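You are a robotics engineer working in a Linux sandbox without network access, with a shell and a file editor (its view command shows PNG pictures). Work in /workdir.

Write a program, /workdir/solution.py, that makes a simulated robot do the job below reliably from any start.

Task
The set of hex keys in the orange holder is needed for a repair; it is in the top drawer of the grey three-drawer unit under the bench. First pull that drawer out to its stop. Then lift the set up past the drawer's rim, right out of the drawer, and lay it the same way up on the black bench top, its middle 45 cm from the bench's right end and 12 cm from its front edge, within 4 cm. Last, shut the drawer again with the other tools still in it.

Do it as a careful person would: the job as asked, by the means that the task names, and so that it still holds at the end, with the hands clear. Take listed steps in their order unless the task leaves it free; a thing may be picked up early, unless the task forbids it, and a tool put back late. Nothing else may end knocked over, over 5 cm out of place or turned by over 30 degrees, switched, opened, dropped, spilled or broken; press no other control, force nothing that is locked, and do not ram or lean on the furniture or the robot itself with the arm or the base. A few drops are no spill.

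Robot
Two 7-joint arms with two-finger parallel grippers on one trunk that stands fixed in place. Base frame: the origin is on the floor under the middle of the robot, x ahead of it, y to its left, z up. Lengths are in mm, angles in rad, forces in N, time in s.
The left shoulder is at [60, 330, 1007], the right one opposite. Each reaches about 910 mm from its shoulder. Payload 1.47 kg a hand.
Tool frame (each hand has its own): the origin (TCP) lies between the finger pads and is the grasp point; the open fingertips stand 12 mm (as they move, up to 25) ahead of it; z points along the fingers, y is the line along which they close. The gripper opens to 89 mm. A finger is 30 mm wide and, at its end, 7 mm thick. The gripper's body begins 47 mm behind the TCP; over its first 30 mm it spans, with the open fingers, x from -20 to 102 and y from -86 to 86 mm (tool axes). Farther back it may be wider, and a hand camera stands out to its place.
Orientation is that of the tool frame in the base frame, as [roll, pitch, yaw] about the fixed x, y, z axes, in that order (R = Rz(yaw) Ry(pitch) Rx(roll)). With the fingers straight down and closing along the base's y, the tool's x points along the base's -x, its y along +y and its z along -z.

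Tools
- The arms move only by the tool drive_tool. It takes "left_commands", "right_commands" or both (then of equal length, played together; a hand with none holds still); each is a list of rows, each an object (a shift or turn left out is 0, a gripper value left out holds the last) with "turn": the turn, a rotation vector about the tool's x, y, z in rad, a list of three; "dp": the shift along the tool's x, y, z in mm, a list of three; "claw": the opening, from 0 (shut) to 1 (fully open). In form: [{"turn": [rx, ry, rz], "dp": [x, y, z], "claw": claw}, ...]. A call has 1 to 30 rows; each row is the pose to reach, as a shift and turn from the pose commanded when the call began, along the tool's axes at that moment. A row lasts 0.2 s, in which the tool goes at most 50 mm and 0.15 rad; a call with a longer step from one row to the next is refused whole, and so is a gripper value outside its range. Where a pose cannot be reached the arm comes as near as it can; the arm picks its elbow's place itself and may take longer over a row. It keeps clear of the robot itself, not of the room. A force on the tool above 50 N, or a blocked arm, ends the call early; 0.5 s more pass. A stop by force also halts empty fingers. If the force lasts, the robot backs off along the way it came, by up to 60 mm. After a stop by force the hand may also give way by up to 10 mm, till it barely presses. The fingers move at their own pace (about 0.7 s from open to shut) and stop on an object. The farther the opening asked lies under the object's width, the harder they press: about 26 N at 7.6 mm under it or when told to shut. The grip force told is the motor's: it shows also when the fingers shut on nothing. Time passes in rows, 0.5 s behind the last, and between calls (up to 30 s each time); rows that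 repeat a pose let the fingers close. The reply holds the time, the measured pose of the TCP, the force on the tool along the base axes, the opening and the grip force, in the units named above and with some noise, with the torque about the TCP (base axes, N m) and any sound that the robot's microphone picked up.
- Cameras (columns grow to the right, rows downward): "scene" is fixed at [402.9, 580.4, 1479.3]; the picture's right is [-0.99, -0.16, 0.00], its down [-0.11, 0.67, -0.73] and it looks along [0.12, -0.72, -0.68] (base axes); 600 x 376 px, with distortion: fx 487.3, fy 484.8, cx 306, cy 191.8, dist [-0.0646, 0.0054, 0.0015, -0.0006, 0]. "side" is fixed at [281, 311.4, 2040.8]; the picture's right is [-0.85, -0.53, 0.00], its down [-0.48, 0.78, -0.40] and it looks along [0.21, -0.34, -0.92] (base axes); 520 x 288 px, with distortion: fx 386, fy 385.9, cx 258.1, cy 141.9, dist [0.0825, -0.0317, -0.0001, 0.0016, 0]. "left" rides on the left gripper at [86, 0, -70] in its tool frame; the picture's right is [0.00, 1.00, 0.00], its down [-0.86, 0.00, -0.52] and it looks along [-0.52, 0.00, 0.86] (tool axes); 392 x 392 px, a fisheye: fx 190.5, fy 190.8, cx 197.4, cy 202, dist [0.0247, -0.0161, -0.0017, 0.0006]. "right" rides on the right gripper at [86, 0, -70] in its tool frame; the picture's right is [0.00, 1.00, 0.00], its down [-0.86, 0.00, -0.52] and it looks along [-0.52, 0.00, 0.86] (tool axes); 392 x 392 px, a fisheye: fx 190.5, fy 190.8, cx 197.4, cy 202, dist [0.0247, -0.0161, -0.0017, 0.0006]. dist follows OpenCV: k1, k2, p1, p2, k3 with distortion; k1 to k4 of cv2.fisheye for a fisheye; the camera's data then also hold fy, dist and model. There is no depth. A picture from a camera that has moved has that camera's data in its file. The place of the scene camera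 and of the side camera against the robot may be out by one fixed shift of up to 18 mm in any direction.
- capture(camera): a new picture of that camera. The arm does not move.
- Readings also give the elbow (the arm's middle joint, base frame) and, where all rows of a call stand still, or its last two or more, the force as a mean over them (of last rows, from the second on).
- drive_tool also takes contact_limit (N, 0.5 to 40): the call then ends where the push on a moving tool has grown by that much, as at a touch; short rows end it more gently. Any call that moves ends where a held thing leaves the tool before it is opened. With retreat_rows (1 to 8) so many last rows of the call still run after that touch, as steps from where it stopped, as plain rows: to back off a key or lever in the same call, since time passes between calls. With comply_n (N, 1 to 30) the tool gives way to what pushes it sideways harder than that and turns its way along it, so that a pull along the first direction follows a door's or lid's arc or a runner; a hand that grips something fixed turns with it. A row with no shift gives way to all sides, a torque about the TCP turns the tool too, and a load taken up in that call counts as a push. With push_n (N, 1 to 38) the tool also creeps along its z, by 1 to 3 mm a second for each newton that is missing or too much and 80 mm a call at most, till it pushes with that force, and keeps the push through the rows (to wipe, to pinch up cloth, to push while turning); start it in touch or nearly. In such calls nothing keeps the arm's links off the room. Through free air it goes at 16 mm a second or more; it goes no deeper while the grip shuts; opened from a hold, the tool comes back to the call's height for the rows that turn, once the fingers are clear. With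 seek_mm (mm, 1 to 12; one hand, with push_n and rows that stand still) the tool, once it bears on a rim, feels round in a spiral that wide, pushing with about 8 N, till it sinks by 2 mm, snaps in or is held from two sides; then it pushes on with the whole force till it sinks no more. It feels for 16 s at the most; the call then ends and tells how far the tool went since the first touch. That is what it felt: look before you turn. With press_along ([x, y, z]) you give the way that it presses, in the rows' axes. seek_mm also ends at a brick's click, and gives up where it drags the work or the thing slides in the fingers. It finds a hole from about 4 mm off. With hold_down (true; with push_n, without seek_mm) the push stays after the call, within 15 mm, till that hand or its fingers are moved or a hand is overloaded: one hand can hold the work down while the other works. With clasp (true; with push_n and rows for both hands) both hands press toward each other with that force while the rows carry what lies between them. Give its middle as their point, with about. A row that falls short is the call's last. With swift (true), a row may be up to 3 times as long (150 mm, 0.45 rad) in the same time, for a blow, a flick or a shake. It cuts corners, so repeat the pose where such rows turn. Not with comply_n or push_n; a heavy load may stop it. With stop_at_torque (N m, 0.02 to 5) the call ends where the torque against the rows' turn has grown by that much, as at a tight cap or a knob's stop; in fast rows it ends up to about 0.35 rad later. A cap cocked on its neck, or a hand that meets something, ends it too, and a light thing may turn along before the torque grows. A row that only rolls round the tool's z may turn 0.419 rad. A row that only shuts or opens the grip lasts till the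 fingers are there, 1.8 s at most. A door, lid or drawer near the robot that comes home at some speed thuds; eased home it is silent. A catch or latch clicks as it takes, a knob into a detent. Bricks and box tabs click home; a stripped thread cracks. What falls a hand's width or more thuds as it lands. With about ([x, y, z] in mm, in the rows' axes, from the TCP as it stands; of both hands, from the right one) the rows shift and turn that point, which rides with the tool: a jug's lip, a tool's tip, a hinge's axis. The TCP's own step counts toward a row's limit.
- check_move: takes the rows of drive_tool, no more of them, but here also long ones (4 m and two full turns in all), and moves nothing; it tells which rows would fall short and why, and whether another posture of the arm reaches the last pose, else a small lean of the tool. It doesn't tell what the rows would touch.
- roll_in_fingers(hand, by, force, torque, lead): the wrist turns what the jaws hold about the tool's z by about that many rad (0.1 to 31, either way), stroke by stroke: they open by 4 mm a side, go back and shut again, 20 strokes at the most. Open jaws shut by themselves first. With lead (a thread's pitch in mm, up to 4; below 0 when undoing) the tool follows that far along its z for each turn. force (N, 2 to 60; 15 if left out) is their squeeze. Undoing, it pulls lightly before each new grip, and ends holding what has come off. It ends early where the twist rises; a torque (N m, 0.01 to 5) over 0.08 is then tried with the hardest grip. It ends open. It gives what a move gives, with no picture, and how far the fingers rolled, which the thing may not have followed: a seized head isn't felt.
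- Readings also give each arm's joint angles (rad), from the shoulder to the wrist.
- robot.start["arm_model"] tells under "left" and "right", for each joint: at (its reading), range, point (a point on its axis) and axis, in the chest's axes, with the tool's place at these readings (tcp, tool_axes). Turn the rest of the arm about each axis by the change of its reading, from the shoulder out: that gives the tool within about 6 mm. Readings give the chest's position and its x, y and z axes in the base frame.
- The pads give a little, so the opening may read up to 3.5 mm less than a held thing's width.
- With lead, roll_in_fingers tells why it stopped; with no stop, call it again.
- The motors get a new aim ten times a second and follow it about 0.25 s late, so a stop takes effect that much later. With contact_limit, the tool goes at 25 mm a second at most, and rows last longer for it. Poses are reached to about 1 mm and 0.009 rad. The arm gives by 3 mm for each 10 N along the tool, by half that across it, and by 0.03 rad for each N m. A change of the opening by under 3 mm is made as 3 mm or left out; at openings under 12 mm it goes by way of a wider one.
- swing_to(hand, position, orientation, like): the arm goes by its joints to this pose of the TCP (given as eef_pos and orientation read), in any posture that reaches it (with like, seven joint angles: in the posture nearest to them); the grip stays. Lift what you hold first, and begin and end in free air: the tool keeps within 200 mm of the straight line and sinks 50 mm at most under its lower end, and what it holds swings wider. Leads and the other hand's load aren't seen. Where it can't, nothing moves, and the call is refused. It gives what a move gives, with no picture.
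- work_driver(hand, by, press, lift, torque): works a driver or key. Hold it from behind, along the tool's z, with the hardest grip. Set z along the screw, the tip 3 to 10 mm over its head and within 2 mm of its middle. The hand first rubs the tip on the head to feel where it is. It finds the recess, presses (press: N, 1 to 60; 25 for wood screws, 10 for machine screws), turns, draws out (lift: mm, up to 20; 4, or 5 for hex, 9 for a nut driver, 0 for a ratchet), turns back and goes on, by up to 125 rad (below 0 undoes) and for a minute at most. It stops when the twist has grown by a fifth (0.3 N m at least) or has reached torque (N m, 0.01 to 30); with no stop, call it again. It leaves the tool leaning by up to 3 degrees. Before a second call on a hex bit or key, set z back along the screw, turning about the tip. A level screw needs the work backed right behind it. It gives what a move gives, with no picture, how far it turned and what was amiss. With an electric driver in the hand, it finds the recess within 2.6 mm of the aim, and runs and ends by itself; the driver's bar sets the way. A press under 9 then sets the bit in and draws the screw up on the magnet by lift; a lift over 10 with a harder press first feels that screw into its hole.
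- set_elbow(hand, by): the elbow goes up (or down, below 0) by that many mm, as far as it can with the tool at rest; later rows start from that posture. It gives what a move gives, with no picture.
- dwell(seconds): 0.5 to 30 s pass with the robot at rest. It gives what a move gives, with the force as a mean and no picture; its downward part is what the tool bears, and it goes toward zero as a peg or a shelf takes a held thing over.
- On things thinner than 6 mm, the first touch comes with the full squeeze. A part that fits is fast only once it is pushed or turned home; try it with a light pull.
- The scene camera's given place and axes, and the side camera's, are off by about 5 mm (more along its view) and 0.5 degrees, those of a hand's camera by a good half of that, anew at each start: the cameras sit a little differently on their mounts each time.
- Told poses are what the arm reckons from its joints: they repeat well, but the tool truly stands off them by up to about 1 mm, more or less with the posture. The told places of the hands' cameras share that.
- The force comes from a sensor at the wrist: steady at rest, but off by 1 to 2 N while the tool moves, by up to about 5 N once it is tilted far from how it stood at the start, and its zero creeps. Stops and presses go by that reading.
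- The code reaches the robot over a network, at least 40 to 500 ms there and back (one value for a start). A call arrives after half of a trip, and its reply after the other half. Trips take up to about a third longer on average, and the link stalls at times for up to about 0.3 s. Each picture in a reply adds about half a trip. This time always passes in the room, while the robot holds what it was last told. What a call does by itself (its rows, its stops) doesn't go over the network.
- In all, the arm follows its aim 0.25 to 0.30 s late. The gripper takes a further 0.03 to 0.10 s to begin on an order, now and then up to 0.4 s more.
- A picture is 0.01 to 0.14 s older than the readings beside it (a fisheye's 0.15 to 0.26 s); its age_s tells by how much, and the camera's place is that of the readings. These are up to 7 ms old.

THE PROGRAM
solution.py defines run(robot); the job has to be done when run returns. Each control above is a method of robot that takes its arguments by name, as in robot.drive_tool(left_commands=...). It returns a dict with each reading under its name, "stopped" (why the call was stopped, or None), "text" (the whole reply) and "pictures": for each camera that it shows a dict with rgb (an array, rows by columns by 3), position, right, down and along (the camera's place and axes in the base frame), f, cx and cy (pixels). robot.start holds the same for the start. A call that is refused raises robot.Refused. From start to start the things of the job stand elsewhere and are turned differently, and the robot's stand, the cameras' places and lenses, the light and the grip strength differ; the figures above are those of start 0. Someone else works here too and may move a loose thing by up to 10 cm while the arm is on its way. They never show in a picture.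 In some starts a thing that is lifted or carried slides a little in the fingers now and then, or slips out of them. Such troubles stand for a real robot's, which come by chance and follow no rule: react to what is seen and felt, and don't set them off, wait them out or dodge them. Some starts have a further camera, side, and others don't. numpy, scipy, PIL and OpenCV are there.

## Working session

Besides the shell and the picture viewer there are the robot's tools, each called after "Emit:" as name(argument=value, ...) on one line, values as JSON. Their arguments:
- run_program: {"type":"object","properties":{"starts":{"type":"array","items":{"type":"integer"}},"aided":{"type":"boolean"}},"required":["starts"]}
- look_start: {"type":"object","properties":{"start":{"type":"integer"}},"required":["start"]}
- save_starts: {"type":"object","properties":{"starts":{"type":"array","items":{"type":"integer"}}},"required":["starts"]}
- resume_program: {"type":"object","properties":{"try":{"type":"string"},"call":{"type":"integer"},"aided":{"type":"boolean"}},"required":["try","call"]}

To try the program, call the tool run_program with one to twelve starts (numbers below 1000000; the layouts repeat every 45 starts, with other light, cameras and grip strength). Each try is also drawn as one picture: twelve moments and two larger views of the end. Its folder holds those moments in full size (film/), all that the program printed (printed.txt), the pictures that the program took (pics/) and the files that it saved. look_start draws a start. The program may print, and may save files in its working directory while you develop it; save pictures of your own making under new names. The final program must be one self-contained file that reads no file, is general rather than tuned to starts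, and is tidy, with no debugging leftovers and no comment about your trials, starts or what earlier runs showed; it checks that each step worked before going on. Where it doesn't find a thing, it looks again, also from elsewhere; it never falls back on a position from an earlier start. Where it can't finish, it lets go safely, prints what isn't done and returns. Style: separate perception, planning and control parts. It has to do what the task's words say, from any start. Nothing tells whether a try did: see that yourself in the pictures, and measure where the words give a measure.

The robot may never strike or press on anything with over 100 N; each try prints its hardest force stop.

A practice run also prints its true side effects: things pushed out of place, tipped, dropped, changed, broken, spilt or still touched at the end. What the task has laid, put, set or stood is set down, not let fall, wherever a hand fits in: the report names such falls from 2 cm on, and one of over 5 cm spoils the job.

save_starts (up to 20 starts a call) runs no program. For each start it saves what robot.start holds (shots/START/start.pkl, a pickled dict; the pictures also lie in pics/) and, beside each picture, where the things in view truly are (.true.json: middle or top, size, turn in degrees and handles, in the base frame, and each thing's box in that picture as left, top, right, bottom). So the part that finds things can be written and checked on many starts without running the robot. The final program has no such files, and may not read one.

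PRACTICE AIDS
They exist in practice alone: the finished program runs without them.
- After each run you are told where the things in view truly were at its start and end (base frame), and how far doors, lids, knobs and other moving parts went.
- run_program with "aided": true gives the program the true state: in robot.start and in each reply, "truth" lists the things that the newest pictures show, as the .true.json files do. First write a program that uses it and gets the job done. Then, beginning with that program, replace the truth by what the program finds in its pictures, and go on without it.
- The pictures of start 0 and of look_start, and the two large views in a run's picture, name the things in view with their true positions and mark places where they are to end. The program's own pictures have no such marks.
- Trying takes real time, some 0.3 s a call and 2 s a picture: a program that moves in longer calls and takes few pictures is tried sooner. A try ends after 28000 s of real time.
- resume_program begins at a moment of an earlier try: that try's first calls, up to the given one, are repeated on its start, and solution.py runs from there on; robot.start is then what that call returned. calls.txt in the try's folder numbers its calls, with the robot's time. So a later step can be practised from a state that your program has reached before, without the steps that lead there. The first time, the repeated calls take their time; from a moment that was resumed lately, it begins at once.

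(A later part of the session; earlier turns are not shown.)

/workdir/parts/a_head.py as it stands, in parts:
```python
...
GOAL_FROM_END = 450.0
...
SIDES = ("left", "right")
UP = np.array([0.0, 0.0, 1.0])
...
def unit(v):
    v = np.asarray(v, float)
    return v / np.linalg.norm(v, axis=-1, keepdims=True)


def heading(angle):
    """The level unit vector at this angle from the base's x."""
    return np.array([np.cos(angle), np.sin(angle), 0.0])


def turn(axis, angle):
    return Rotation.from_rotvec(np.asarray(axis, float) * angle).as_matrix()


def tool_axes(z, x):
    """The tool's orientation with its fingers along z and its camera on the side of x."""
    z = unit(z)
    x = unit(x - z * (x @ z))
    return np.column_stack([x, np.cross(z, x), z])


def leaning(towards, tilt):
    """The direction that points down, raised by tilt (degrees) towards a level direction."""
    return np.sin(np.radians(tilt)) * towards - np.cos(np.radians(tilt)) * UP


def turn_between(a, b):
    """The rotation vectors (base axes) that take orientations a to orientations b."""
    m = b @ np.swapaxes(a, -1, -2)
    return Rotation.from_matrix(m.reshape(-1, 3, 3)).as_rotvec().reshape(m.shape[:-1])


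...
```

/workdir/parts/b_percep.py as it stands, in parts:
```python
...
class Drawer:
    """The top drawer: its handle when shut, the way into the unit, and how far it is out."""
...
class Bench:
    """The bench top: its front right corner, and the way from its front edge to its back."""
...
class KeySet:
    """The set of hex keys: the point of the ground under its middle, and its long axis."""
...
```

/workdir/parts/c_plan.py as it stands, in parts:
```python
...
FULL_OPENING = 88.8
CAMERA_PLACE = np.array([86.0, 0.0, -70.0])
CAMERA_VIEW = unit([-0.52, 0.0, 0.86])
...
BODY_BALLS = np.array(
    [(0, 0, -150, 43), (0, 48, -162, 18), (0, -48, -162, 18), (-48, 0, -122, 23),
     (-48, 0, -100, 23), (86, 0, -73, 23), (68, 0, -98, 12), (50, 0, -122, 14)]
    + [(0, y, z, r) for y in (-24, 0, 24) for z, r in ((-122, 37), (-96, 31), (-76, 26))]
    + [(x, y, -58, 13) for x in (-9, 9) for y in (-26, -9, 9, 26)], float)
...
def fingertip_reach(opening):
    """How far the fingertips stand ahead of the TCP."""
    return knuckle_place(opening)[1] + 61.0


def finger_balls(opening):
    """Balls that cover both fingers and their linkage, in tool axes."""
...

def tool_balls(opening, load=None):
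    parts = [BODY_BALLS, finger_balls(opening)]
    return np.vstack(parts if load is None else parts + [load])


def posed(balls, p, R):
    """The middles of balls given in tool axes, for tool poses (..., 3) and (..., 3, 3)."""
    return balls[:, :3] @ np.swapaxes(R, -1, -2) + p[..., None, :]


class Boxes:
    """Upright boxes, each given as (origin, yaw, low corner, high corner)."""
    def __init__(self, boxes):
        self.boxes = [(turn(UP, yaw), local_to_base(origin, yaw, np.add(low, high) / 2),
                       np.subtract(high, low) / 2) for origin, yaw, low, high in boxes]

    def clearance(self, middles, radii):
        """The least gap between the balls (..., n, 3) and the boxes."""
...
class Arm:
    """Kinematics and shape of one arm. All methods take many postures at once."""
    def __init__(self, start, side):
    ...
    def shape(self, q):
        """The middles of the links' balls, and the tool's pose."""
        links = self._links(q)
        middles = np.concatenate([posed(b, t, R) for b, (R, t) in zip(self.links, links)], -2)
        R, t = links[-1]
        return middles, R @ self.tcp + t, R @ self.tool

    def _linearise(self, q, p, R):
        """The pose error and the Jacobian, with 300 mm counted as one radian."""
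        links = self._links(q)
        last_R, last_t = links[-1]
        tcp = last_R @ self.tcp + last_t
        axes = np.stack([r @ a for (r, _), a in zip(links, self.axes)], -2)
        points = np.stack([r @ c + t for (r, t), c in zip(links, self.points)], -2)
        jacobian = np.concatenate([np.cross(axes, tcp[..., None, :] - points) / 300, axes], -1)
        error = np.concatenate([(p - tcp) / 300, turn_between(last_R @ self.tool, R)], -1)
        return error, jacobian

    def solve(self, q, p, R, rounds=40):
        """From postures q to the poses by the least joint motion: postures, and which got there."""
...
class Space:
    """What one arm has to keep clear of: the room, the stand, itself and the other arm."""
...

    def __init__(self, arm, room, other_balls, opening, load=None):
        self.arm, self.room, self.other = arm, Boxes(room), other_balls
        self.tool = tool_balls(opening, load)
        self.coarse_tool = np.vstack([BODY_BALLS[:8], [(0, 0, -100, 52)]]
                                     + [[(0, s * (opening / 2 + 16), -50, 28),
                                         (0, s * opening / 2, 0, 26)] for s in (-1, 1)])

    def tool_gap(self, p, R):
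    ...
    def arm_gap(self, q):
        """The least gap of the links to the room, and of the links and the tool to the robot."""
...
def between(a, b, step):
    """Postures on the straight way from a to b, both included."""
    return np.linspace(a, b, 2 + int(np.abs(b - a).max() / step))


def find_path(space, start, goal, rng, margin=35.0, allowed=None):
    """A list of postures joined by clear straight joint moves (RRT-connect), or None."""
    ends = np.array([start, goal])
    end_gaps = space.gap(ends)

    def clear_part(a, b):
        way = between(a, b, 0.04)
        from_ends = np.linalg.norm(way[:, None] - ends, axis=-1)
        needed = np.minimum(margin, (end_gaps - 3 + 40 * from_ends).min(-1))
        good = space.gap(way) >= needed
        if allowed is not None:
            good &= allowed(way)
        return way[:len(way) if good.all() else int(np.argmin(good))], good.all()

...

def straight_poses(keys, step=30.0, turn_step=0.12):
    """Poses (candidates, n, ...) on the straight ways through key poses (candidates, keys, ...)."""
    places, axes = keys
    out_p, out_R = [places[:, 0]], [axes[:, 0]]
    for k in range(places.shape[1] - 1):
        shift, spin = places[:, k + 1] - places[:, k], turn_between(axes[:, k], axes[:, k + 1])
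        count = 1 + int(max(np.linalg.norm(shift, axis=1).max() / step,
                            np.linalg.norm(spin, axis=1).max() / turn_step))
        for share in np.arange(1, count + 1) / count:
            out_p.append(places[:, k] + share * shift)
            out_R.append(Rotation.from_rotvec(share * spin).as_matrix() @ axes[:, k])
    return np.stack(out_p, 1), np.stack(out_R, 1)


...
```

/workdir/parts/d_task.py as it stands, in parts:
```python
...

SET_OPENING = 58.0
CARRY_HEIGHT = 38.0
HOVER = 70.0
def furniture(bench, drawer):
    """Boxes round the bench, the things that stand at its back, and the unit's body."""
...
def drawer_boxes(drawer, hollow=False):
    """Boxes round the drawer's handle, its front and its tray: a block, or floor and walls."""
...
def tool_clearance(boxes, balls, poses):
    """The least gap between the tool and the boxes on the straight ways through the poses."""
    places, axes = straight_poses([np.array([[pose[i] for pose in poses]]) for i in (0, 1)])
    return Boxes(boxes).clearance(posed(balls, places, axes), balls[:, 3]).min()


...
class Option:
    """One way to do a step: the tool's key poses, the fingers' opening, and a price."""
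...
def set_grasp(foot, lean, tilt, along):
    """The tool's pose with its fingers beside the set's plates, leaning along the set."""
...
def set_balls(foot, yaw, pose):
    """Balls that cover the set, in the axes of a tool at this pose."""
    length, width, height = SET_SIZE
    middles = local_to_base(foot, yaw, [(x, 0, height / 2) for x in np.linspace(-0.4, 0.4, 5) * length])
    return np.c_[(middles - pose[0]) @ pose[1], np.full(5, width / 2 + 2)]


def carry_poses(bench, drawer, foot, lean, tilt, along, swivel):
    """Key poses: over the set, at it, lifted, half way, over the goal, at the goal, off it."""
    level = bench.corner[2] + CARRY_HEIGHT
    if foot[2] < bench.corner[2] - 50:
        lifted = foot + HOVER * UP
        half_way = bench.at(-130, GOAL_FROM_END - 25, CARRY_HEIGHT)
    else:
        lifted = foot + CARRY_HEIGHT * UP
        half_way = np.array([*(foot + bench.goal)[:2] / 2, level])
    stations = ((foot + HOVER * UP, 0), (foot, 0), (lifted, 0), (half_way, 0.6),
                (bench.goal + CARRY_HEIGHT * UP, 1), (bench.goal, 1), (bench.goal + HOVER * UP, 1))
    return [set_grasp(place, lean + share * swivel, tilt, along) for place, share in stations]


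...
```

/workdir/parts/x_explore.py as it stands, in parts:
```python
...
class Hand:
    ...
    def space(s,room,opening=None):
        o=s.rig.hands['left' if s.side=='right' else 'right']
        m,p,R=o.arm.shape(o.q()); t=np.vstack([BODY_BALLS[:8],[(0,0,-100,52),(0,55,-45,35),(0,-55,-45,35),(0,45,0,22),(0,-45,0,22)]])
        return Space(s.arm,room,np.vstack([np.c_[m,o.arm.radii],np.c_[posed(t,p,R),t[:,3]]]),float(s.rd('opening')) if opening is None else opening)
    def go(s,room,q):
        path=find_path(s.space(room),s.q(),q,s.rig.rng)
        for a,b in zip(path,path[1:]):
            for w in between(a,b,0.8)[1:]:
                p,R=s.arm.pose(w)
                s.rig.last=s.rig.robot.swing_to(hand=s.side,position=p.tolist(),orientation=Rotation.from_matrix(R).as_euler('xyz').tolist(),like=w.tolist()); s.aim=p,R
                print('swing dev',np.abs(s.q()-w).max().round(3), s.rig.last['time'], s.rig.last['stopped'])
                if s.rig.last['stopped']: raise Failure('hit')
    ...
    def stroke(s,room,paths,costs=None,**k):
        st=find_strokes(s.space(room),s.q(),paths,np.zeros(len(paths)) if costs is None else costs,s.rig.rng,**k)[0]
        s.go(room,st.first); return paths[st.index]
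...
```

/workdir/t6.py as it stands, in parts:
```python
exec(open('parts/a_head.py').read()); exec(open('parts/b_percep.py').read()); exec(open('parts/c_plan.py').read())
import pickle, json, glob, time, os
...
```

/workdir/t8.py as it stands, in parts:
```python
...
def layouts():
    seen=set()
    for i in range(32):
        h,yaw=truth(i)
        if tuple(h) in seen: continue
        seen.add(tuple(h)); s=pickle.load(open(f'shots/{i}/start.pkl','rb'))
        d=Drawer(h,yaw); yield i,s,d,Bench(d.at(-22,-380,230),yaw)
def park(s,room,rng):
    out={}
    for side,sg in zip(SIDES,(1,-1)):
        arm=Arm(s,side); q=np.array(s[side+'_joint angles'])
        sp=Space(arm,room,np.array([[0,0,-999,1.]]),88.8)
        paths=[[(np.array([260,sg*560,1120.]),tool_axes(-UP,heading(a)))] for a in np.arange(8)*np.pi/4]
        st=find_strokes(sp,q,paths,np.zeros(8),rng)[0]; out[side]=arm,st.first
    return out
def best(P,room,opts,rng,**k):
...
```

```bash
cd /workdir && python3 - <<'E'
s=open('parts/d_task.py').read()
a=s.index('def carry_poses'); 
s=s[:a]+'''def carry_stations(bench, drawer, foot, site):
    """The set's way to a site: over it, at it, three places on the way, over, at and off the site."""
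    if site[2] - foot[2] > 100:
        way = [foot + HOVER * UP, foot + 130 * UP, drawer.at(TURN_X, 0, TURN_Z),
               bench.at(-110, GOAL_FROM_END - 25, CARRY_HEIGHT)]
    else:
        way = [foot + share * (site - foot) + CARRY_HEIGHT * UP for share in (0, 0.3, 0.6, 0.8)]
    return [foot + HOVER * UP, foot, *way, site + CARRY_HEIGHT * UP, site, site + HOVER * UP]

TURN_X,TURN_Z=200,200
SHARES=[(0,0,0,.35,.9,1,1,1,1)]
def carry_options(bench, drawer, keys, site):
    """Ways to take the set and lay it at the site, with only turns about the vertical between."""
    room = furniture(bench, drawer) + drawer_boxes(drawer, hollow=True)
    open_tool, options = tool_balls(SET_OPENING), []
    stations = carry_stations(bench, drawer, keys.foot, site)
    for lean, tilt, along in itertools.product((keys.yaw, keys.yaw + np.pi), (0, 20, 35, 45, 55), (0, -20, 20)):
        taking = [set_grasp(place, lean, tilt, along) for place in stations[:2]]
        if tool_clearance(room, open_tool, taking) < 4:
            continue
        loaded = tool_balls(SET_SIZE[1], set_balls(keys.foot, keys.yaw, taking[1]))
        for swivel, shares in itertools.product(np.radians(np.arange(-240, 241, 20)), SHARES):
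            if np.cos(lean + swivel - bench.yaw) < 0 and tilt > 0:
                continue
            poses = [set_grasp(place, lean + share * swivel, tilt, along) for place, share in zip(stations, shares)]
            if (tool_clearance(room, loaded, poses[2:-2]) > 8
                    and tool_clearance(room, open_tool, poses[-2:]) > 4):
                cost = tilt / 50 + abs(along) / 25 + abs(swivel) / 4
                option = Option(poses, SET_OPENING, cost, SET_SIZE[1])
                option.recipe = lean, tilt, along, swivel, shares
                options.append(option)
    return options
'''
s=s.replace('SET_OPENING = 58.0','SET_OPENING = 52.0')
open('parts/d_task.py','w').write(s)
E
cat > t10.py <<'E'
import t8
from t8 import *
rng=np.random.default_rng(0)
t8.SHARES[:]=[(0,0,0,.35,.9,1,1,1,1),(0,0,0,.2,.6,.9,1,1,1),(0,0,0,0,.3,.8,1,1,1)]
for i,s,d,b in layouts():
    if i not in map(int,sys.argv[1:]): continue
    d=replace(d,out=455); room=furniture(b,d)+drawer_boxes(d,True); P=park(s,room,rng); print(i,d.handle)
    for x,y,a in ((140,45,0),(140,45,30),(140,45,60),(140,45,90),(140,45,135),(190,70,0),(190,70,90),(280,60,20),(260,60,-20)):
        t0=time.time()
        k=KeySet(d.at(x,y,-33),d.yaw+np.radians(a)); opts=carry_options(b,d,k,b.goal); t1=time.time()
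        out=[]
        for sh in t8.SHARES:
            r=best(P,room,[o for o in opts if o.recipe[4]==sh],rng,seeds=10)
            out.append([None if x is None else (x[0],round(x[1].cost,1),*x[2].recipe[1:3],round(np.degrees(x[2].recipe[3]))) for x in r])
        print('   ',x,y,a,len(opts),*out,round(t1-t0,1),round(time.time()-t1,1))
E
export OMP_NUM_THREADS=1; (timeout 550 python3 t10.py 0 3 2>&1 | sed 's/np.float64//g' > tmp/o1.txt &) ; timeout 550 python3 t10.py 23 1 2>&1 | sed 's/np.float64//g'; sleep 10; cat tmp/o1.txt
```

```text
1 [ 742. -120.  570.]
    140 45 0 618 [(9, (4.5), 35, -20, 140), (23, (2.5), 45, 0, -120)] [(13, (3.7), 35, -20, 160), (30, (2.6), 35, 0, -160)] [(13, (3.7), 35, -20, 160), (24, (2.4), 35, 0, -160)] 1.7 7.6
    140 45 30 684 [(25, (2.9), 45, 0, 120), (3, (3.8), 45, 0, -180)] [(65, (2.6), 45, 0, 120), (11, (3.4), 35, -20, -180)] [(79, (2.2), 45, 0, 120), (16, (2.9), 35, 0, -200)] 2.0 10.7
    140 45 60 360 [None, (1, (5.5), 35, 20, 140)] [None, None] [None, (1, (5.5), 45, 20, -180)] 1.3 7.1
    140 45 90 546 [None, (14, (2.9), 35, 0, -40)] [(3, (5.5), 35, -20, -100), (15, (3.1), 35, -20, -40)] [(2, (5.6), 35, -20, -100), (21, (2.2), 35, 0, -80)] 2.4 10.2
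    140 45 135 687 [None, (36, (2.3), 45, 0, -80)] [None, (52, (2.0), 35, 0, -100)] [None, (58, (2.1), 35, 0, -100)] 2.4 11.5
    190 70 0 792 [None, (12, (3.5), 35, 0, -140)] [None, (17, (3.7), 35, 20, 20)] [None, (17, (3.4), 35, 0, -140)] 3.2 11.2
    190 70 90 744 [(1, (4.6), 35, -20, 80), (30, (2.6), 45, 0, -40)] [(10, (3.3), 35, -20, 60), (47, (2.2), 45, 0, -40)] [(13, (3.3), 35, -20, 60), (56, (2.0), 35, 0, -60)] 2.7 11.2
    280 60 20 730 [(3, (4.8), 45, 0, -60), (18, (2.1), 35, 0, 20)] [(2, (4.5), 35, -20, -60), (25, (2.4), 35, 0, 20)] [(2, (3.9), 35, -20, -40), (20, (3.0), 35, 0, 0)] 2.8 8.7
    260 60 -20 875 [(4, (4.1), 35, -20, -20), (21, (3.1), 35, 0, 40)] [(5, (4.1), 35, -20, -20), (35, (2.4), 35, 0, 40)] [(6, (3.4), 35, -20, 0), (42, (2.3), 35, 0, 40)] 3.3 11.6
23 [792. -20. 570.]
    140 45 0 618 [(2, (5.4), 35, -20, 160), None] [(5, (5.3), 35, -20, 160), None] [(6, (5.2), 35, -20, 160), None] 2.0 6.7
    140 45 30 684 [(21, (3.6), 45, -20, 120), None] [(43, (3.2), 45, -20, 120), None] [(52, (3.0), 45, -20, 120), None] 2.4 11.9
    140 45 60 360 [None, None] [None, None] [None, None] 1.5 6.9
    140 45 90 546 [None, None] [None, None] [None, None] 2.3 9.0
    140 45 135 687 [None, None] [None, (3, (5.5), 55, -20, -100)] [None, (6, (5.3), 55, -20, -100)] 2.2 9.6
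    190 70 0 792 [None, None] [None, None] [None, None] 2.9 11.3
    190 70 90 744 [None, (1, (5.7), 55, -20, -60)] [(2, (5.5), 45, 0, -100), (2, (5.4), 55, -20, -60)] [(2, (7.0), 45, -20, -140), (3, (5.0), 55, -20, -60)] 2.8 11.1
    280 60 20 730 [(5, (5.1), 45, 0, -40), None] [(3, (5.3), 45, -20, -40), None] [(2, (5.5), 35, -20, -40), None] 2.7 9.7
    260 60 -20 863 [(3, (5.0), 35, -20, 0), None] [(3, (5.0), 35, -20, 0), None] [(3, (5.0), 35, -20, 0), None] 3.3 10.2
0 [742. -70. 570.]
    140 45 0 618 [(31, (3.7), 45, 0, 140), (7, (5.0), 45, -20, -120)] [(50, (2.7), 35, 0, 160), (30, (2.7), 45, 0, -140)] [(52, (2.7), 45, 0, 140), (26, (2.8), 35, 0, -160)] 1.7 7.2
    140 45 30 684 [(55, (2.9), 35, 0, 120), (3, (3.7), 35, 0, -180)] [(126, (2.1), 45, 0, 100), (9, (3.5), 35, -20, -180)] [(150, (2.1), 45, 0, 100), (9, (3.6), 35, 0, -200)] 2.0 9.9
    140 45 60 360 [(12, (3.6), 35, 0, 80), None] [(25, (2.6), 35, 0, 100), None] [(26, (2.6), 35, 0, 100), None] 1.3 5.9
    140 45 90 546 [None, (4, (3.4), 35, -20, -40)] [(2, (3.6), 35, -20, -100), (8, (2.8), 35, -20, -60)] [(3, (3.9), 35, 0, -120), (16, (2.9), 35, 0, -60)] 2.3 9.1
    140 45 135 687 [(1, (3.7), 35, 0, 200), (36, (2.5), 45, 0, -80)] [(1, (4.0), 35, 0, 200), (55, (2.7), 55, 0, -80)] [None, (55, (2.3), 55, 0, -80)] 2.4 10.5
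    190 70 0 792 [(19, (3.7), 35, 0, 140), (9, (3.8), 35, 0, -140)] [(32, (3.3), 35, 0, 160), (13, (3.9), 35, 0, -160)] [(33, (3.3), 35, 0, 160), (18, (3.5), 35, 0, -160)] 3.2 13.7
    190 70 90 744 [(7, (3.2), 35, -20, 40), (23, (2.2), 45, 0, -40)] [(19, (2.7), 35, -20, 60), (31, (2.1), 45, 0, -40)] [(26, (2.6), 35, -20, 60), (49, (2.2), 45, 0, -60)] 2.5 10.6
    280 60 20 730 [(7, (4.8), 55, 0, 0), (19, (2.6), 35, 0, 0)] [(6, (3.1), 35, 0, -40), (23, (2.6), 35, 0, 0)] [(1, (5.1), 55, 20, -40), (16, (2.6), 35, 0, 0)] 2.6 10.3
    260 60 -20 875 [(12, (3.6), 35, 0, -20), (21, (2.9), 35, 0, 40)] [(12, (3.1), 35, 0, 0), (16, (2.9), 35, 0, 40)] [(11, (2.6), 35, 0, 0), (21, (2.9), 35, 0, 40)] 3.2 11.5
3 [742. -20. 570.]
    140 45 0 618 [(31, (2.8), 45, 0, 120), (8, (3.7), 45, 0, -140)] [(66, (2.3), 45, 0, 120), (13, (3.0), 45, 0, -140)] [(61, (2.0), 35, 0, 140), (13, (2.9), 45, 0, -160)] 2.1 7.9
    140 45 30 684 [(103, (2.5), 45, 0, 100), (1, (5.0), 35, -20, -180)] [(162, (2.2), 45, 0, 100), (4, (5.6), 35, -20, -200)] [(182, (1.9), 35, 0, 120), (1, (6.1), 35, -20, -180)] 2.4 12.6
    140 45 60 360 [(17, (2.5), 35, 0, 80), None] [(35, (1.8), 35, 0, 80), None] [(48, (1.8), 35, 0, 80), None] 1.5 6.7
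    140 45 90 546 [(3, (4.1), 35, 20, 60), None] [(9, (3.8), 35, 20, 60), (3, (4.0), 35, -20, -60)] [(14, (3.8), 35, 20, 60), (9, (3.5), 35, -20, -60)] 2.3 8.4
    140 45 135 687 [(4, (4.1), 35, -20, 200), (31, (2.8), 55, 0, -80)] [(12, (2.8), 35, 0, 200), (38, (2.9), 55, 0, -80)] [(8, (3.2), 35, 0, 180), (48, (2.6), 55, 0, -100)] 2.2 10.9
    190 70 0 792 [(21, (3.4), 35, 0, 140), None] [(42, (3.3), 35, 0, 140), None] [(43, (3.5), 35, 0, 160), None] 2.8 12.4
    190 70 90 744 [(9, (2.6), 35, -20, 40), (9, (2.7), 55, 0, -40)] [(19, (2.6), 35, -20, 40), (24, (2.4), 55, 0, -40)] [(28, (2.6), 35, -20, 40), (29, (2.3), 45, 0, -60)] 2.9 11.4
    280 60 20 730 [(15, (3.0), 35, 0, -40), (9, (3.6), 35, -20, 0)] [(14, (2.3), 35, 0, -40), (9, (3.6), 35, -20, 0)] [(4, (3.4), 45, -20, 0), (7, (3.6), 35, -20, 0)] 2.7 11.3
    260 60 -20 875 [(24, (3.0), 35, -20, -20), (4, (3.9), 35, -20, 40)] [(18, (2.4), 35, 0, 0), (6, (3.5), 45, 0, 40)] [(13, (2.3), 35, 0, 0), (2, (4.9), 35, -20, 60)] 3.4 11.3
```

```bash
cd /workdir && python3 - <<'E'
s=open('parts/c_plan.py').read()
a=s.index('def straight_poses')
s=s[:a]+'''def straight_poses(paths, step=30.0, turn_step=0.12):
    """Places and axes (path, n, ...) on the straight ways through equally long lists of poses."""
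    places, axes = (np.array([[pose[i] for pose in path] for path in paths]) for i in (0, 1))
    out_p, out_R = [places[:, 0]], [axes[:, 0]]
    for k in range(places.shape[1] - 1):
        shift, spin = places[:, k + 1] - places[:, k], turn_between(axes[:, k], axes[:, k + 1])
        count = 1 + int(max(np.linalg.norm(shift, axis=1).max() / step,
                            np.linalg.norm(spin, axis=1).max() / turn_step))
        for share in np.arange(1, count + 1) / count:
            out_p.append(places[:, k] + share * shift)
            out_R.append(Rotation.from_rotvec(share * spin).as_matrix() @ axes[:, k])
    return np.stack(out_p, 1), np.stack(out_R, 1)


@dataclass
class Option:
    """One way to do a step: the tool's key poses, the fingers' opening, and what speaks against it."""
    poses: list
    opening: float
    cost: float = 0.0
    thickness: float = 0.0


@dataclass
class Stroke:
    """An option with the posture from which straight moves carry it out."""
    option: Option
    posture: np.ndarray
    cost: float


def trace(space, postures, indices, places, axes, margin):
    """Follow tool paths from the postures as the robot would; drop those that do not stay clear.

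    Gives, for the others, the indices of their paths, their last postures and their costs.
    """
    arm, cost = space.arm, np.zeros(len(postures))
    for k in range(places.shape[1]):
        if not len(postures):
            break
        before = postures
        postures, good = arm.solve(postures, places[indices, k], axes[indices, k], rounds=4)
        gap, agility = space.arm_gap(postures), arm.agility(postures)
        slack = np.minimum(postures - arm.limits[:, 0], arm.limits[:, 1] - postures).min(-1)
        good &= (gap > margin) & (agility > 0.03) & (slack > 0.01)
        good &= np.abs(postures - before).max(-1) < 0.5
        cost = np.maximum(cost, np.maximum(55 - gap, 0) / 12 + np.maximum(0.16 - agility, 0) * 20
                          + np.maximum(0.3 - slack, 0) * 6)
        postures, indices, cost = postures[good], indices[good], cost[good]
    return indices, postures, cost


def stays_clear(space, posture, poses, margin=10.0):
    """Whether the arm gets from this posture through the poses by straight moves."""
    way = straight_poses([[space.arm.pose(posture), *poses]])
    return len(trace(space, posture[None], np.array([0]), *way, margin)[0]) > 0


def find_strokes(space, posture, options, rng, margin=22.0, seeds=24):
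    """The options that the arm can carry out, traced back from their ends; the best come first."""
    if not options:
        return []
    arm = space.arm
    places, axes = straight_poses([option.poses[::-1] for option in options])
    indices = np.repeat(np.arange(len(options)), seeds)
    spread = np.tile(np.linspace(0, 1.6, seeds), len(options))[:, None]
    guesses = np.clip(posture + spread * rng.normal(size=(len(indices), 7)), *arm.limits.T)
    ends, good = arm.solve(guesses, places[indices, 0], axes[indices, 0], rounds=25)
    strokes = [Stroke(options[i], first, cost + options[i].cost + 0.3 * np.linalg.norm(first - posture))
               for i, first, cost in zip(*trace(space, ends[good], indices[good], places, axes, margin))]
    return sorted(strokes, key=lambda stroke: stroke.cost)
'''
s=s.replace('''def tool_balls(opening, load=None):
    parts = [BODY_BALLS, finger_balls(opening)]
    return np.vstack(parts if load is None else parts + [load])
''','''def tool_balls(opening):
    return np.vstack([BODY_BALLS, finger_balls(opening)])


def coarse_tool_balls(opening):
    fingers = [(0, side * (opening / 2 + out), z, radius)
               for side in (-1, 1) for out, z, radius in ((16, -50, 28), (0, 0, 26))]
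    return np.vstack([BODY_BALLS[:8], [(0, 0, -100, 52)], fingers])
''')
s=s.replace('''    def __init__(self, arm, room, other_balls, opening, load=None):
        self.arm, self.room, self.other = arm, Boxes(room), other_balls
        self.tool = tool_balls(opening, load)
        self.coarse_tool = np.vstack([BODY_BALLS[:8], [(0, 0, -100, 52)]]
                                     + [[(0, s * (opening / 2 + 16), -50, 28),
                                         (0, s * opening / 2, 0, 26)] for s in (-1, 1)])
''','''    def __init__(self, arm, room, other_balls, opening):
        self.arm, self.room, self.other = arm, Boxes(room), other_balls
        self.tool, self.coarse_tool = tool_balls(opening), coarse_tool_balls(opening)
''')
s=s.replace('''    def _linearise(self, q, p, R):''','''    def balls(self, q, tool):
        """The balls (x, y, z, radius) of the links and of a tool at one posture."""
        middles, p, R = self.shape(q)
        return np.vstack([np.c_[middles, self.radii], np.c_[posed(tool, p, R), tool[:, 3]]])

    def _linearise(self, q, p, R):''')
s=s.replace('def find_path(space, start, goal, rng, margin=35.0, allowed=None):','def find_path(space, start, goal, rng, margin=35.0):').replace('''        if allowed is not None:
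            good &= allowed(way)
''','')
open('parts/c_plan.py','w').write(s)
E
cat > parts/d_task.py <<'E'


# ----------------------------------------------------------------------------------------------
# Planning: the tool paths of the job's steps
# ----------------------------------------------------------------------------------------------

SET_OPENING = 54.0
CARRY_HEIGHT = 36.0
HOVER = 70.0


def bench_boxes(bench):
    """Boxes round the bench's top, its rail, its leg and the things that stand at its back."""
    parts = (((0, -5, -BENCH_SLAB), (800, 2400, 0)), ((30, -5, -112), (800, 2400, -BENCH_SLAB)),
             ((30, -5, -BENCH_HEIGHT), (115, 100, -BENCH_SLAB)),
             ((190, -5, 0), (800, 2400, 100)), ((370, -5, 0), (800, 2400, 290)))
    return [(bench.corner, bench.yaw, *box) for box in parts]


def unit_boxes(drawer):
    """Boxes round the unit's body and its lower drawers."""
    (front, right, low), (back, left, top) = PANEL
    parts = (((front, right - 5, UNIT_FOOT), (550, left + 5, low)),
             ((back, right - 5, low), (550, left + 5, top + 30)),
             ((-BAR_WIDTH / 2, -BAR_LENGTH / 2, UNIT_FOOT), (front, BAR_LENGTH / 2, BAR_LEVELS[1] + 6)))
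    return [(drawer.handle, drawer.yaw, *box) for box in parts]


def drawer_boxes(drawer):
    """Boxes round the drawer's handle, its front, and its tray's floor and walls."""
    (front, right, low), (back, left, rim) = TRAY
    parts = (((-BAR_WIDTH / 2, -BAR_LENGTH / 2, -BAR_WIDTH / 2), (front, BAR_LENGTH / 2, BAR_WIDTH / 2)),
             PANEL,
             ((front, right, low), (back, left, TRAY_FLOOR)),
             ((front, right, low), (front + TRAY_WALL + 2, left, rim)),
             ((front, right, low), (back, right + TRAY_WALL, rim)),
             ((front, left - TRAY_WALL, low), (back, left, rim)))
    return [(drawer.origin, drawer.yaw, *box) for box in parts]


def room_boxes(bench, drawer):
    return bench_boxes(bench) + unit_boxes(drawer) + drawer_boxes(drawer)


def tool_clearance(boxes, balls, poses):
    """The least gap between the tool and the boxes on the straight ways through the poses."""
    return Boxes(boxes).clearance(posed(balls, *straight_poses([poses])), balls[:, 3]).min()


def parking_options(side):
    """Poses with the hand high up beside its shoulder."""
    place = np.array([260.0, 560.0 if side == "left" else -560.0, 1120.0])
    return [Option([(place, tool_axes(-UP, heading(roll)))], FULL_OPENING)
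            for roll in np.arange(8) * np.pi / 4]


def look_options(room, eyes, target):
    """Poses that aim the hand's camera at the target from one of the eyes, the first by choice."""
    camera = tool_axes(CAMERA_VIEW, np.array([-1.0, 0.0, 0.0]))
    balls, options = tool_balls(FULL_OPENING), []
    for (rank, eye), roll in itertools.product(enumerate(eyes), np.arange(8) * np.pi / 4):
        view = unit(target - eye)
        axes = turn(view, roll) @ tool_axes(view, np.cross(view, heading(1.0))) @ camera.T
        pose = eye - axes @ CAMERA_PLACE, axes
        if tool_clearance(room, balls, [pose]) > 35:
            options.append(Option([pose], FULL_OPENING, float(rank)))
    return options


def drawer_holds(drawer):
    """Where to pinch the drawer's handle, front or side walls: (TCP, tool axes, thickness, cost)."""
    (front, _, _), (back, _, top) = PANEL
    _, (_, side, rim) = TRAY
    for roll in (1, -1):
        for tilt, aside in itertools.product((35, 45, 55, 65), (-30, 0, 30)):
            axes = tool_axes(leaning(drawer.inward, tilt), roll * drawer.left)
            yield (drawer.at(0, aside, 0) - 9 * axes[:, 2], axes, BAR_WIDTH,
                   abs(tilt - 55) / 25 + abs(aside) / 100)
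        for aside in (-130, -65, 0, 65, 130):
            yield (drawer.at((front + back) / 2, aside, top + 10),
                   tool_axes(-UP, roll * drawer.left), back - front, 0.5 + abs(aside) / 400)
        for depth, sign in itertools.product((110, 200), (1, -1)):
            yield (drawer.at(depth, sign * (side - TRAY_WALL / 2), rim + 9),
                   tool_axes(-UP, roll * drawer.inward), TRAY_WALL, 1.2)


def slide_options(bench, drawer, out):
    """Ways to slide the drawer until it is this far out: before the hold, at it, moved, let go."""
    shift, options = (drawer.out - out) * drawer.inward, []
    for place, axes, thickness, cost in drawer_holds(drawer):
        opening, back = thickness + 22, -45 * axes[:, 2]
        poses = [(p, axes) for p in (place + back, place, place + shift, place + shift + back)]
        balls = tool_balls(opening)
        if (tool_clearance(bench_boxes(bench), balls, poses) > 20
                and tool_clearance(unit_boxes(drawer), balls, poses) > 8):
            options.append(Option(poses, opening, cost, thickness))
    return options


@dataclass
class Carry(Option):
    """A way to move the set: the tool's tilt and offset along it, its heading, and its turn."""
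    tilt: float = 0.0
    along: float = 0.0
    lean: float = 0.0
    swivel: float = 0.0
    site: np.ndarray = None

    def grasp(self, foot, lean):
        """The tool's pose with its fingers beside the plates of a set that stands there."""
        forward = heading(lean)
        axes = tool_axes(leaning(forward, self.tilt), leaning(forward, self.tilt + 90))
        sine, cosine = np.sin(np.radians(self.tilt)), np.cos(np.radians(self.tilt))
        height = 6 + fingertip_reach(SET_SIZE[1]) * cosine + 15 * sine
        return foot + (self.along - 13 * sine) * forward + height * UP, axes

    def laid_out(self, bench, drawer, keys):
        """With key poses: over the set, at it, on the way, then over, at and off the site."""
        foot, site = keys.foot, self.site
        if site[2] - foot[2] > 100:
            way = [foot + 130 * UP, drawer.at(200, 0, 200), bench.at(-110, GOAL_FROM_END - 25, CARRY_HEIGHT)]
        else:
            way = [foot + share * (site - foot) + CARRY_HEIGHT * UP for share in (0, 0.3, 0.8)]
        stations = [foot + HOVER * UP, foot, *way, site + CARRY_HEIGHT * UP, site, site + HOVER * UP]
        lean = self.lean + fold(keys.yaw - self.lean)
        swivel = self.lean + self.swivel - lean
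        poses = [self.grasp(place, lean + share * swivel)
                 for place, share in zip(stations, (0, 0, 0, 0.3, 0.8, 1, 1, 1))]
        return replace(self, poses=poses)

    def load(self):
        """Balls that cover the held set, in tool axes."""
        place, axes = self.grasp(np.zeros(3), 0.0)
        middles = np.outer(np.linspace(-0.4, 0.4, 5), [SET_SIZE[0], 0, 0]) + SET_SIZE[2] / 2 * UP
        return np.c_[(middles - place) @ axes, np.full(5, SET_SIZE[1] / 2 + 2)]

    def can_take(self, room):
        return tool_clearance(room, tool_balls(self.opening), self.poses[:2]) > 3

    def can_bring(self, room):
        loaded = np.vstack([tool_balls(self.thickness), self.load()])
        return (tool_clearance(room, loaded, self.poses[2:-2]) > 8
                and tool_clearance(room, tool_balls(self.opening), self.poses[-2:]) > 3)


def carry_options(bench, drawer, keys, site, headings):
    """Ways to take the set and lay it at the site, kept level, with the tool at one of the headings."""
    room, options = room_boxes(bench, drawer), []
    for lean, tilt, along in itertools.product((keys.yaw, keys.yaw + np.pi), (0, 20, 35, 45, 55),
                                               (0, -22, 22)):
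        grip = Carry([], SET_OPENING, 0.0, SET_SIZE[1], tilt, along, lean, 0.0, site)
        if not grip.laid_out(bench, drawer, keys).can_take(room):
            continue
        for goal, turns in itertools.product(headings, (-1, 0)):
            swivel = (goal - lean) % (2 * np.pi) + turns * 2 * np.pi
            cost = tilt / 50 + abs(along) / 20 + abs(swivel) / 4
            option = replace(grip, swivel=swivel, cost=cost).laid_out(bench, drawer, keys)
            if abs(swivel) < 4.0 and option.can_bring(room):
                options.append(option)
    return options
E
python3 - <<'E'
s=open('/workdir/parts/a_head.py').read()
s=s.replace('''def turn(axis, angle):''','''def fold(angle):
    """The angle between two lines: within a quarter turn either way."""
    return (angle + np.pi / 2) % np.pi - np.pi / 2


def turn(axis, angle):''')
open('/workdir/parts/a_head.py','w').write(s)
E
cat > t8.py <<'E'
import sys
for f in ('a_head','b_percep','c_plan','d_task'): exec(open(f'parts/{f}.py').read())
import pickle, json, glob, time, os
np.set_printoptions(precision=1,suppress=True,linewidth=170)
def truth(i):
    th={}
    for f in glob.glob(f'shots/{i}/pics/*.true.json'):
        for t in json.load(open(f))['things']: th[t['name']]=t
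    d=th['top drawer unit drawer']; inw=-unit(d['axis']); return np.array(d['handles'][0],float), np.arctan2(inw[1],inw[0])
def layouts():
    seen=set()
    for i in range(32):
        h,yaw=truth(i)
        if tuple(h) in seen: continue
        seen.add(tuple(h)); s=pickle.load(open(f'shots/{i}/start.pkl','rb'))
        d=Drawer(h,yaw); yield i,s,d,Bench(d.at(-22,-380,230),yaw)
def park(s,room,rng):
    out={}
    for side in SIDES:
        arm=Arm(s,side); q=np.array(s[side+'_joint angles'])
        sp=Space(arm,room,np.array([[0,0,-999,1.]]),88.8)
        out[side]=arm,find_strokes(sp,q,parking_options(side),rng)[0].posture
    return out
def best(P,room,opts,rng,**k):
    res=[]
    for side in SIDES:
        o=[x for x in SIDES if x!=side][0]
        if not opts: res.append(None); continue
        sp=Space(P[side][0],room,P[o][0].balls(P[o][1],coarse_tool_balls(88.8)),max(x.opening for x in opts))
        st=find_strokes(sp,P[side][1],opts,rng,**k)
        res.append((len(st),st[0],st[0].option) if st else None)
    return res
E
cat > t10.py <<'E'
from t8 import *
rng=np.random.default_rng(0)
for i,s,d,b in layouts():
    if i not in map(int,sys.argv[1:]): continue
    d=replace(d,out=455); room=room_boxes(b,d); P=park(s,room,rng); print(i,d.handle)
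    for x,y,a in ((140,45,0),(140,45,30),(140,45,60),(140,45,90),(140,45,135),(190,70,0),(190,70,90),(280,60,20),(260,60,-20)):
        t0=time.time(); out=[]
        for short in (0,16):
            k=KeySet(d.at(x,y,-33),d.yaw+np.radians(a)); opts=carry_options(b,d,k,b.goal-short*d.inward,b.yaw+np.radians(np.arange(-75,76,25))); t1=time.time()
            r=best(P,room,opts,rng,seeds=12)
            out.append([None if x is None else (x[0],round(x[1].cost,1),x[2].tilt,x[2].along,round(np.degrees(x[2].swivel))) for x in r])
        print('   ',x,y,a,len(opts),*out,round(time.time()-t0,1))
E
export OMP_NUM_THREADS=1; (timeout 550 python3 t10.py 0 2>&1 | sed 's/np.float64//g' > tmp/o1.txt &) ; timeout 550 python3 t10.py 23 2>&1 | sed 's/np.float64//g'; sleep 15; cat tmp/o1.txt
```

```text
23 [792. -20. 570.]
    140 45 0 139 [(7, (5.2), 35, -22, 155), None] [(14, (3.3), 35, -22, 155), None] 2.5
    140 45 30 160 [(51, (3.2), 45, 0, 125), None] [(82, (2.2), 45, 0, 125), None] 2.7
    140 45 60 99 [None, None] [None, None] 1.2
    140 45 90 124 [(8, (5.8), 35, -22, -115), None] [(12, (4.0), 35, -22, -115), None] 1.9
    140 45 135 161 [None, (7, (4.8), 55, -22, -110)] [None, (20, (4.0), 55, -22, -110)] 3.1
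    190 70 0 174 [None, None] [None, None] 2.9
    190 70 90 178 [(16, (4.5), 45, 0, -115), (2, (5.0), 55, -22, -65)] [(41, (2.9), 35, -22, 65), (16, (4.3), 45, -22, -65)] 3.1
    280 60 20 178 [(6, (5.3), 35, -22, -45), None] [(10, (3.4), 35, -22, -45), (2, (6.6), 45, -22, 5)] 2.9
    260 60 -20 211 [(11, (4.9), 35, -22, -5), None] [(19, (3.5), 35, -22, -5), (2, (4.8), 45, -22, 45)] 3.3
0 [742. -70. 570.]
    140 45 0 139 [(42, (2.7), 35, 0, 155), (38, (2.5), 45, 0, -155)] [(85, (2.1), 35, 0, 155), (77, (2.2), 35, 0, -155)] 3.8
    140 45 30 160 [(93, (2.1), 45, 0, 100), (38, (3.6), 35, 0, -185)] [(153, (2.0), 35, 0, 125), (91, (2.4), 35, 0, -185)] 4.3
    140 45 60 99 [(19, (2.5), 35, 0, 95), (12, (3.6), 35, 0, 145)] [(48, (1.9), 35, 0, 95), (35, (3.0), 35, 0, 145)] 2.1
    140 45 90 124 [(19, (3.5), 35, 0, -115), (14, (2.6), 35, 0, -65)] [(46, (2.9), 35, 0, -115), (44, (2.3), 35, 0, -65)] 2.4
    140 45 135 161 [(7, (3.5), 35, 0, 200), (79, (2.3), 45, 0, -85)] [(27, (3.6), 35, 0, 200), (111, (2.0), 35, 0, -110)] 4.2
    190 70 0 174 [(11, (3.1), 35, 0, 155), (10, (3.3), 35, 0, -155)] [(49, (3.0), 35, 0, 130), (40, (3.3), 35, 0, -130)] 4.2
    190 70 90 178 [(30, (3.0), 35, -22, 65), (51, (2.5), 45, 0, -40)] [(78, (2.9), 35, -22, 40), (113, (2.0), 35, 0, -65)] 3.8
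    280 60 20 178 [(3, (3.2), 35, 0, -45), (21, (2.6), 35, 0, 5)] [(24, (2.4), 35, 0, -45), (45, (2.4), 35, 0, -20)] 4.3
    260 60 -20 211 [(19, (2.6), 35, 0, -5), (19, (2.9), 35, 0, 45)] [(44, (2.2), 35, 0, -5), (42, (2.3), 35, 0, 45)] 5.3
```

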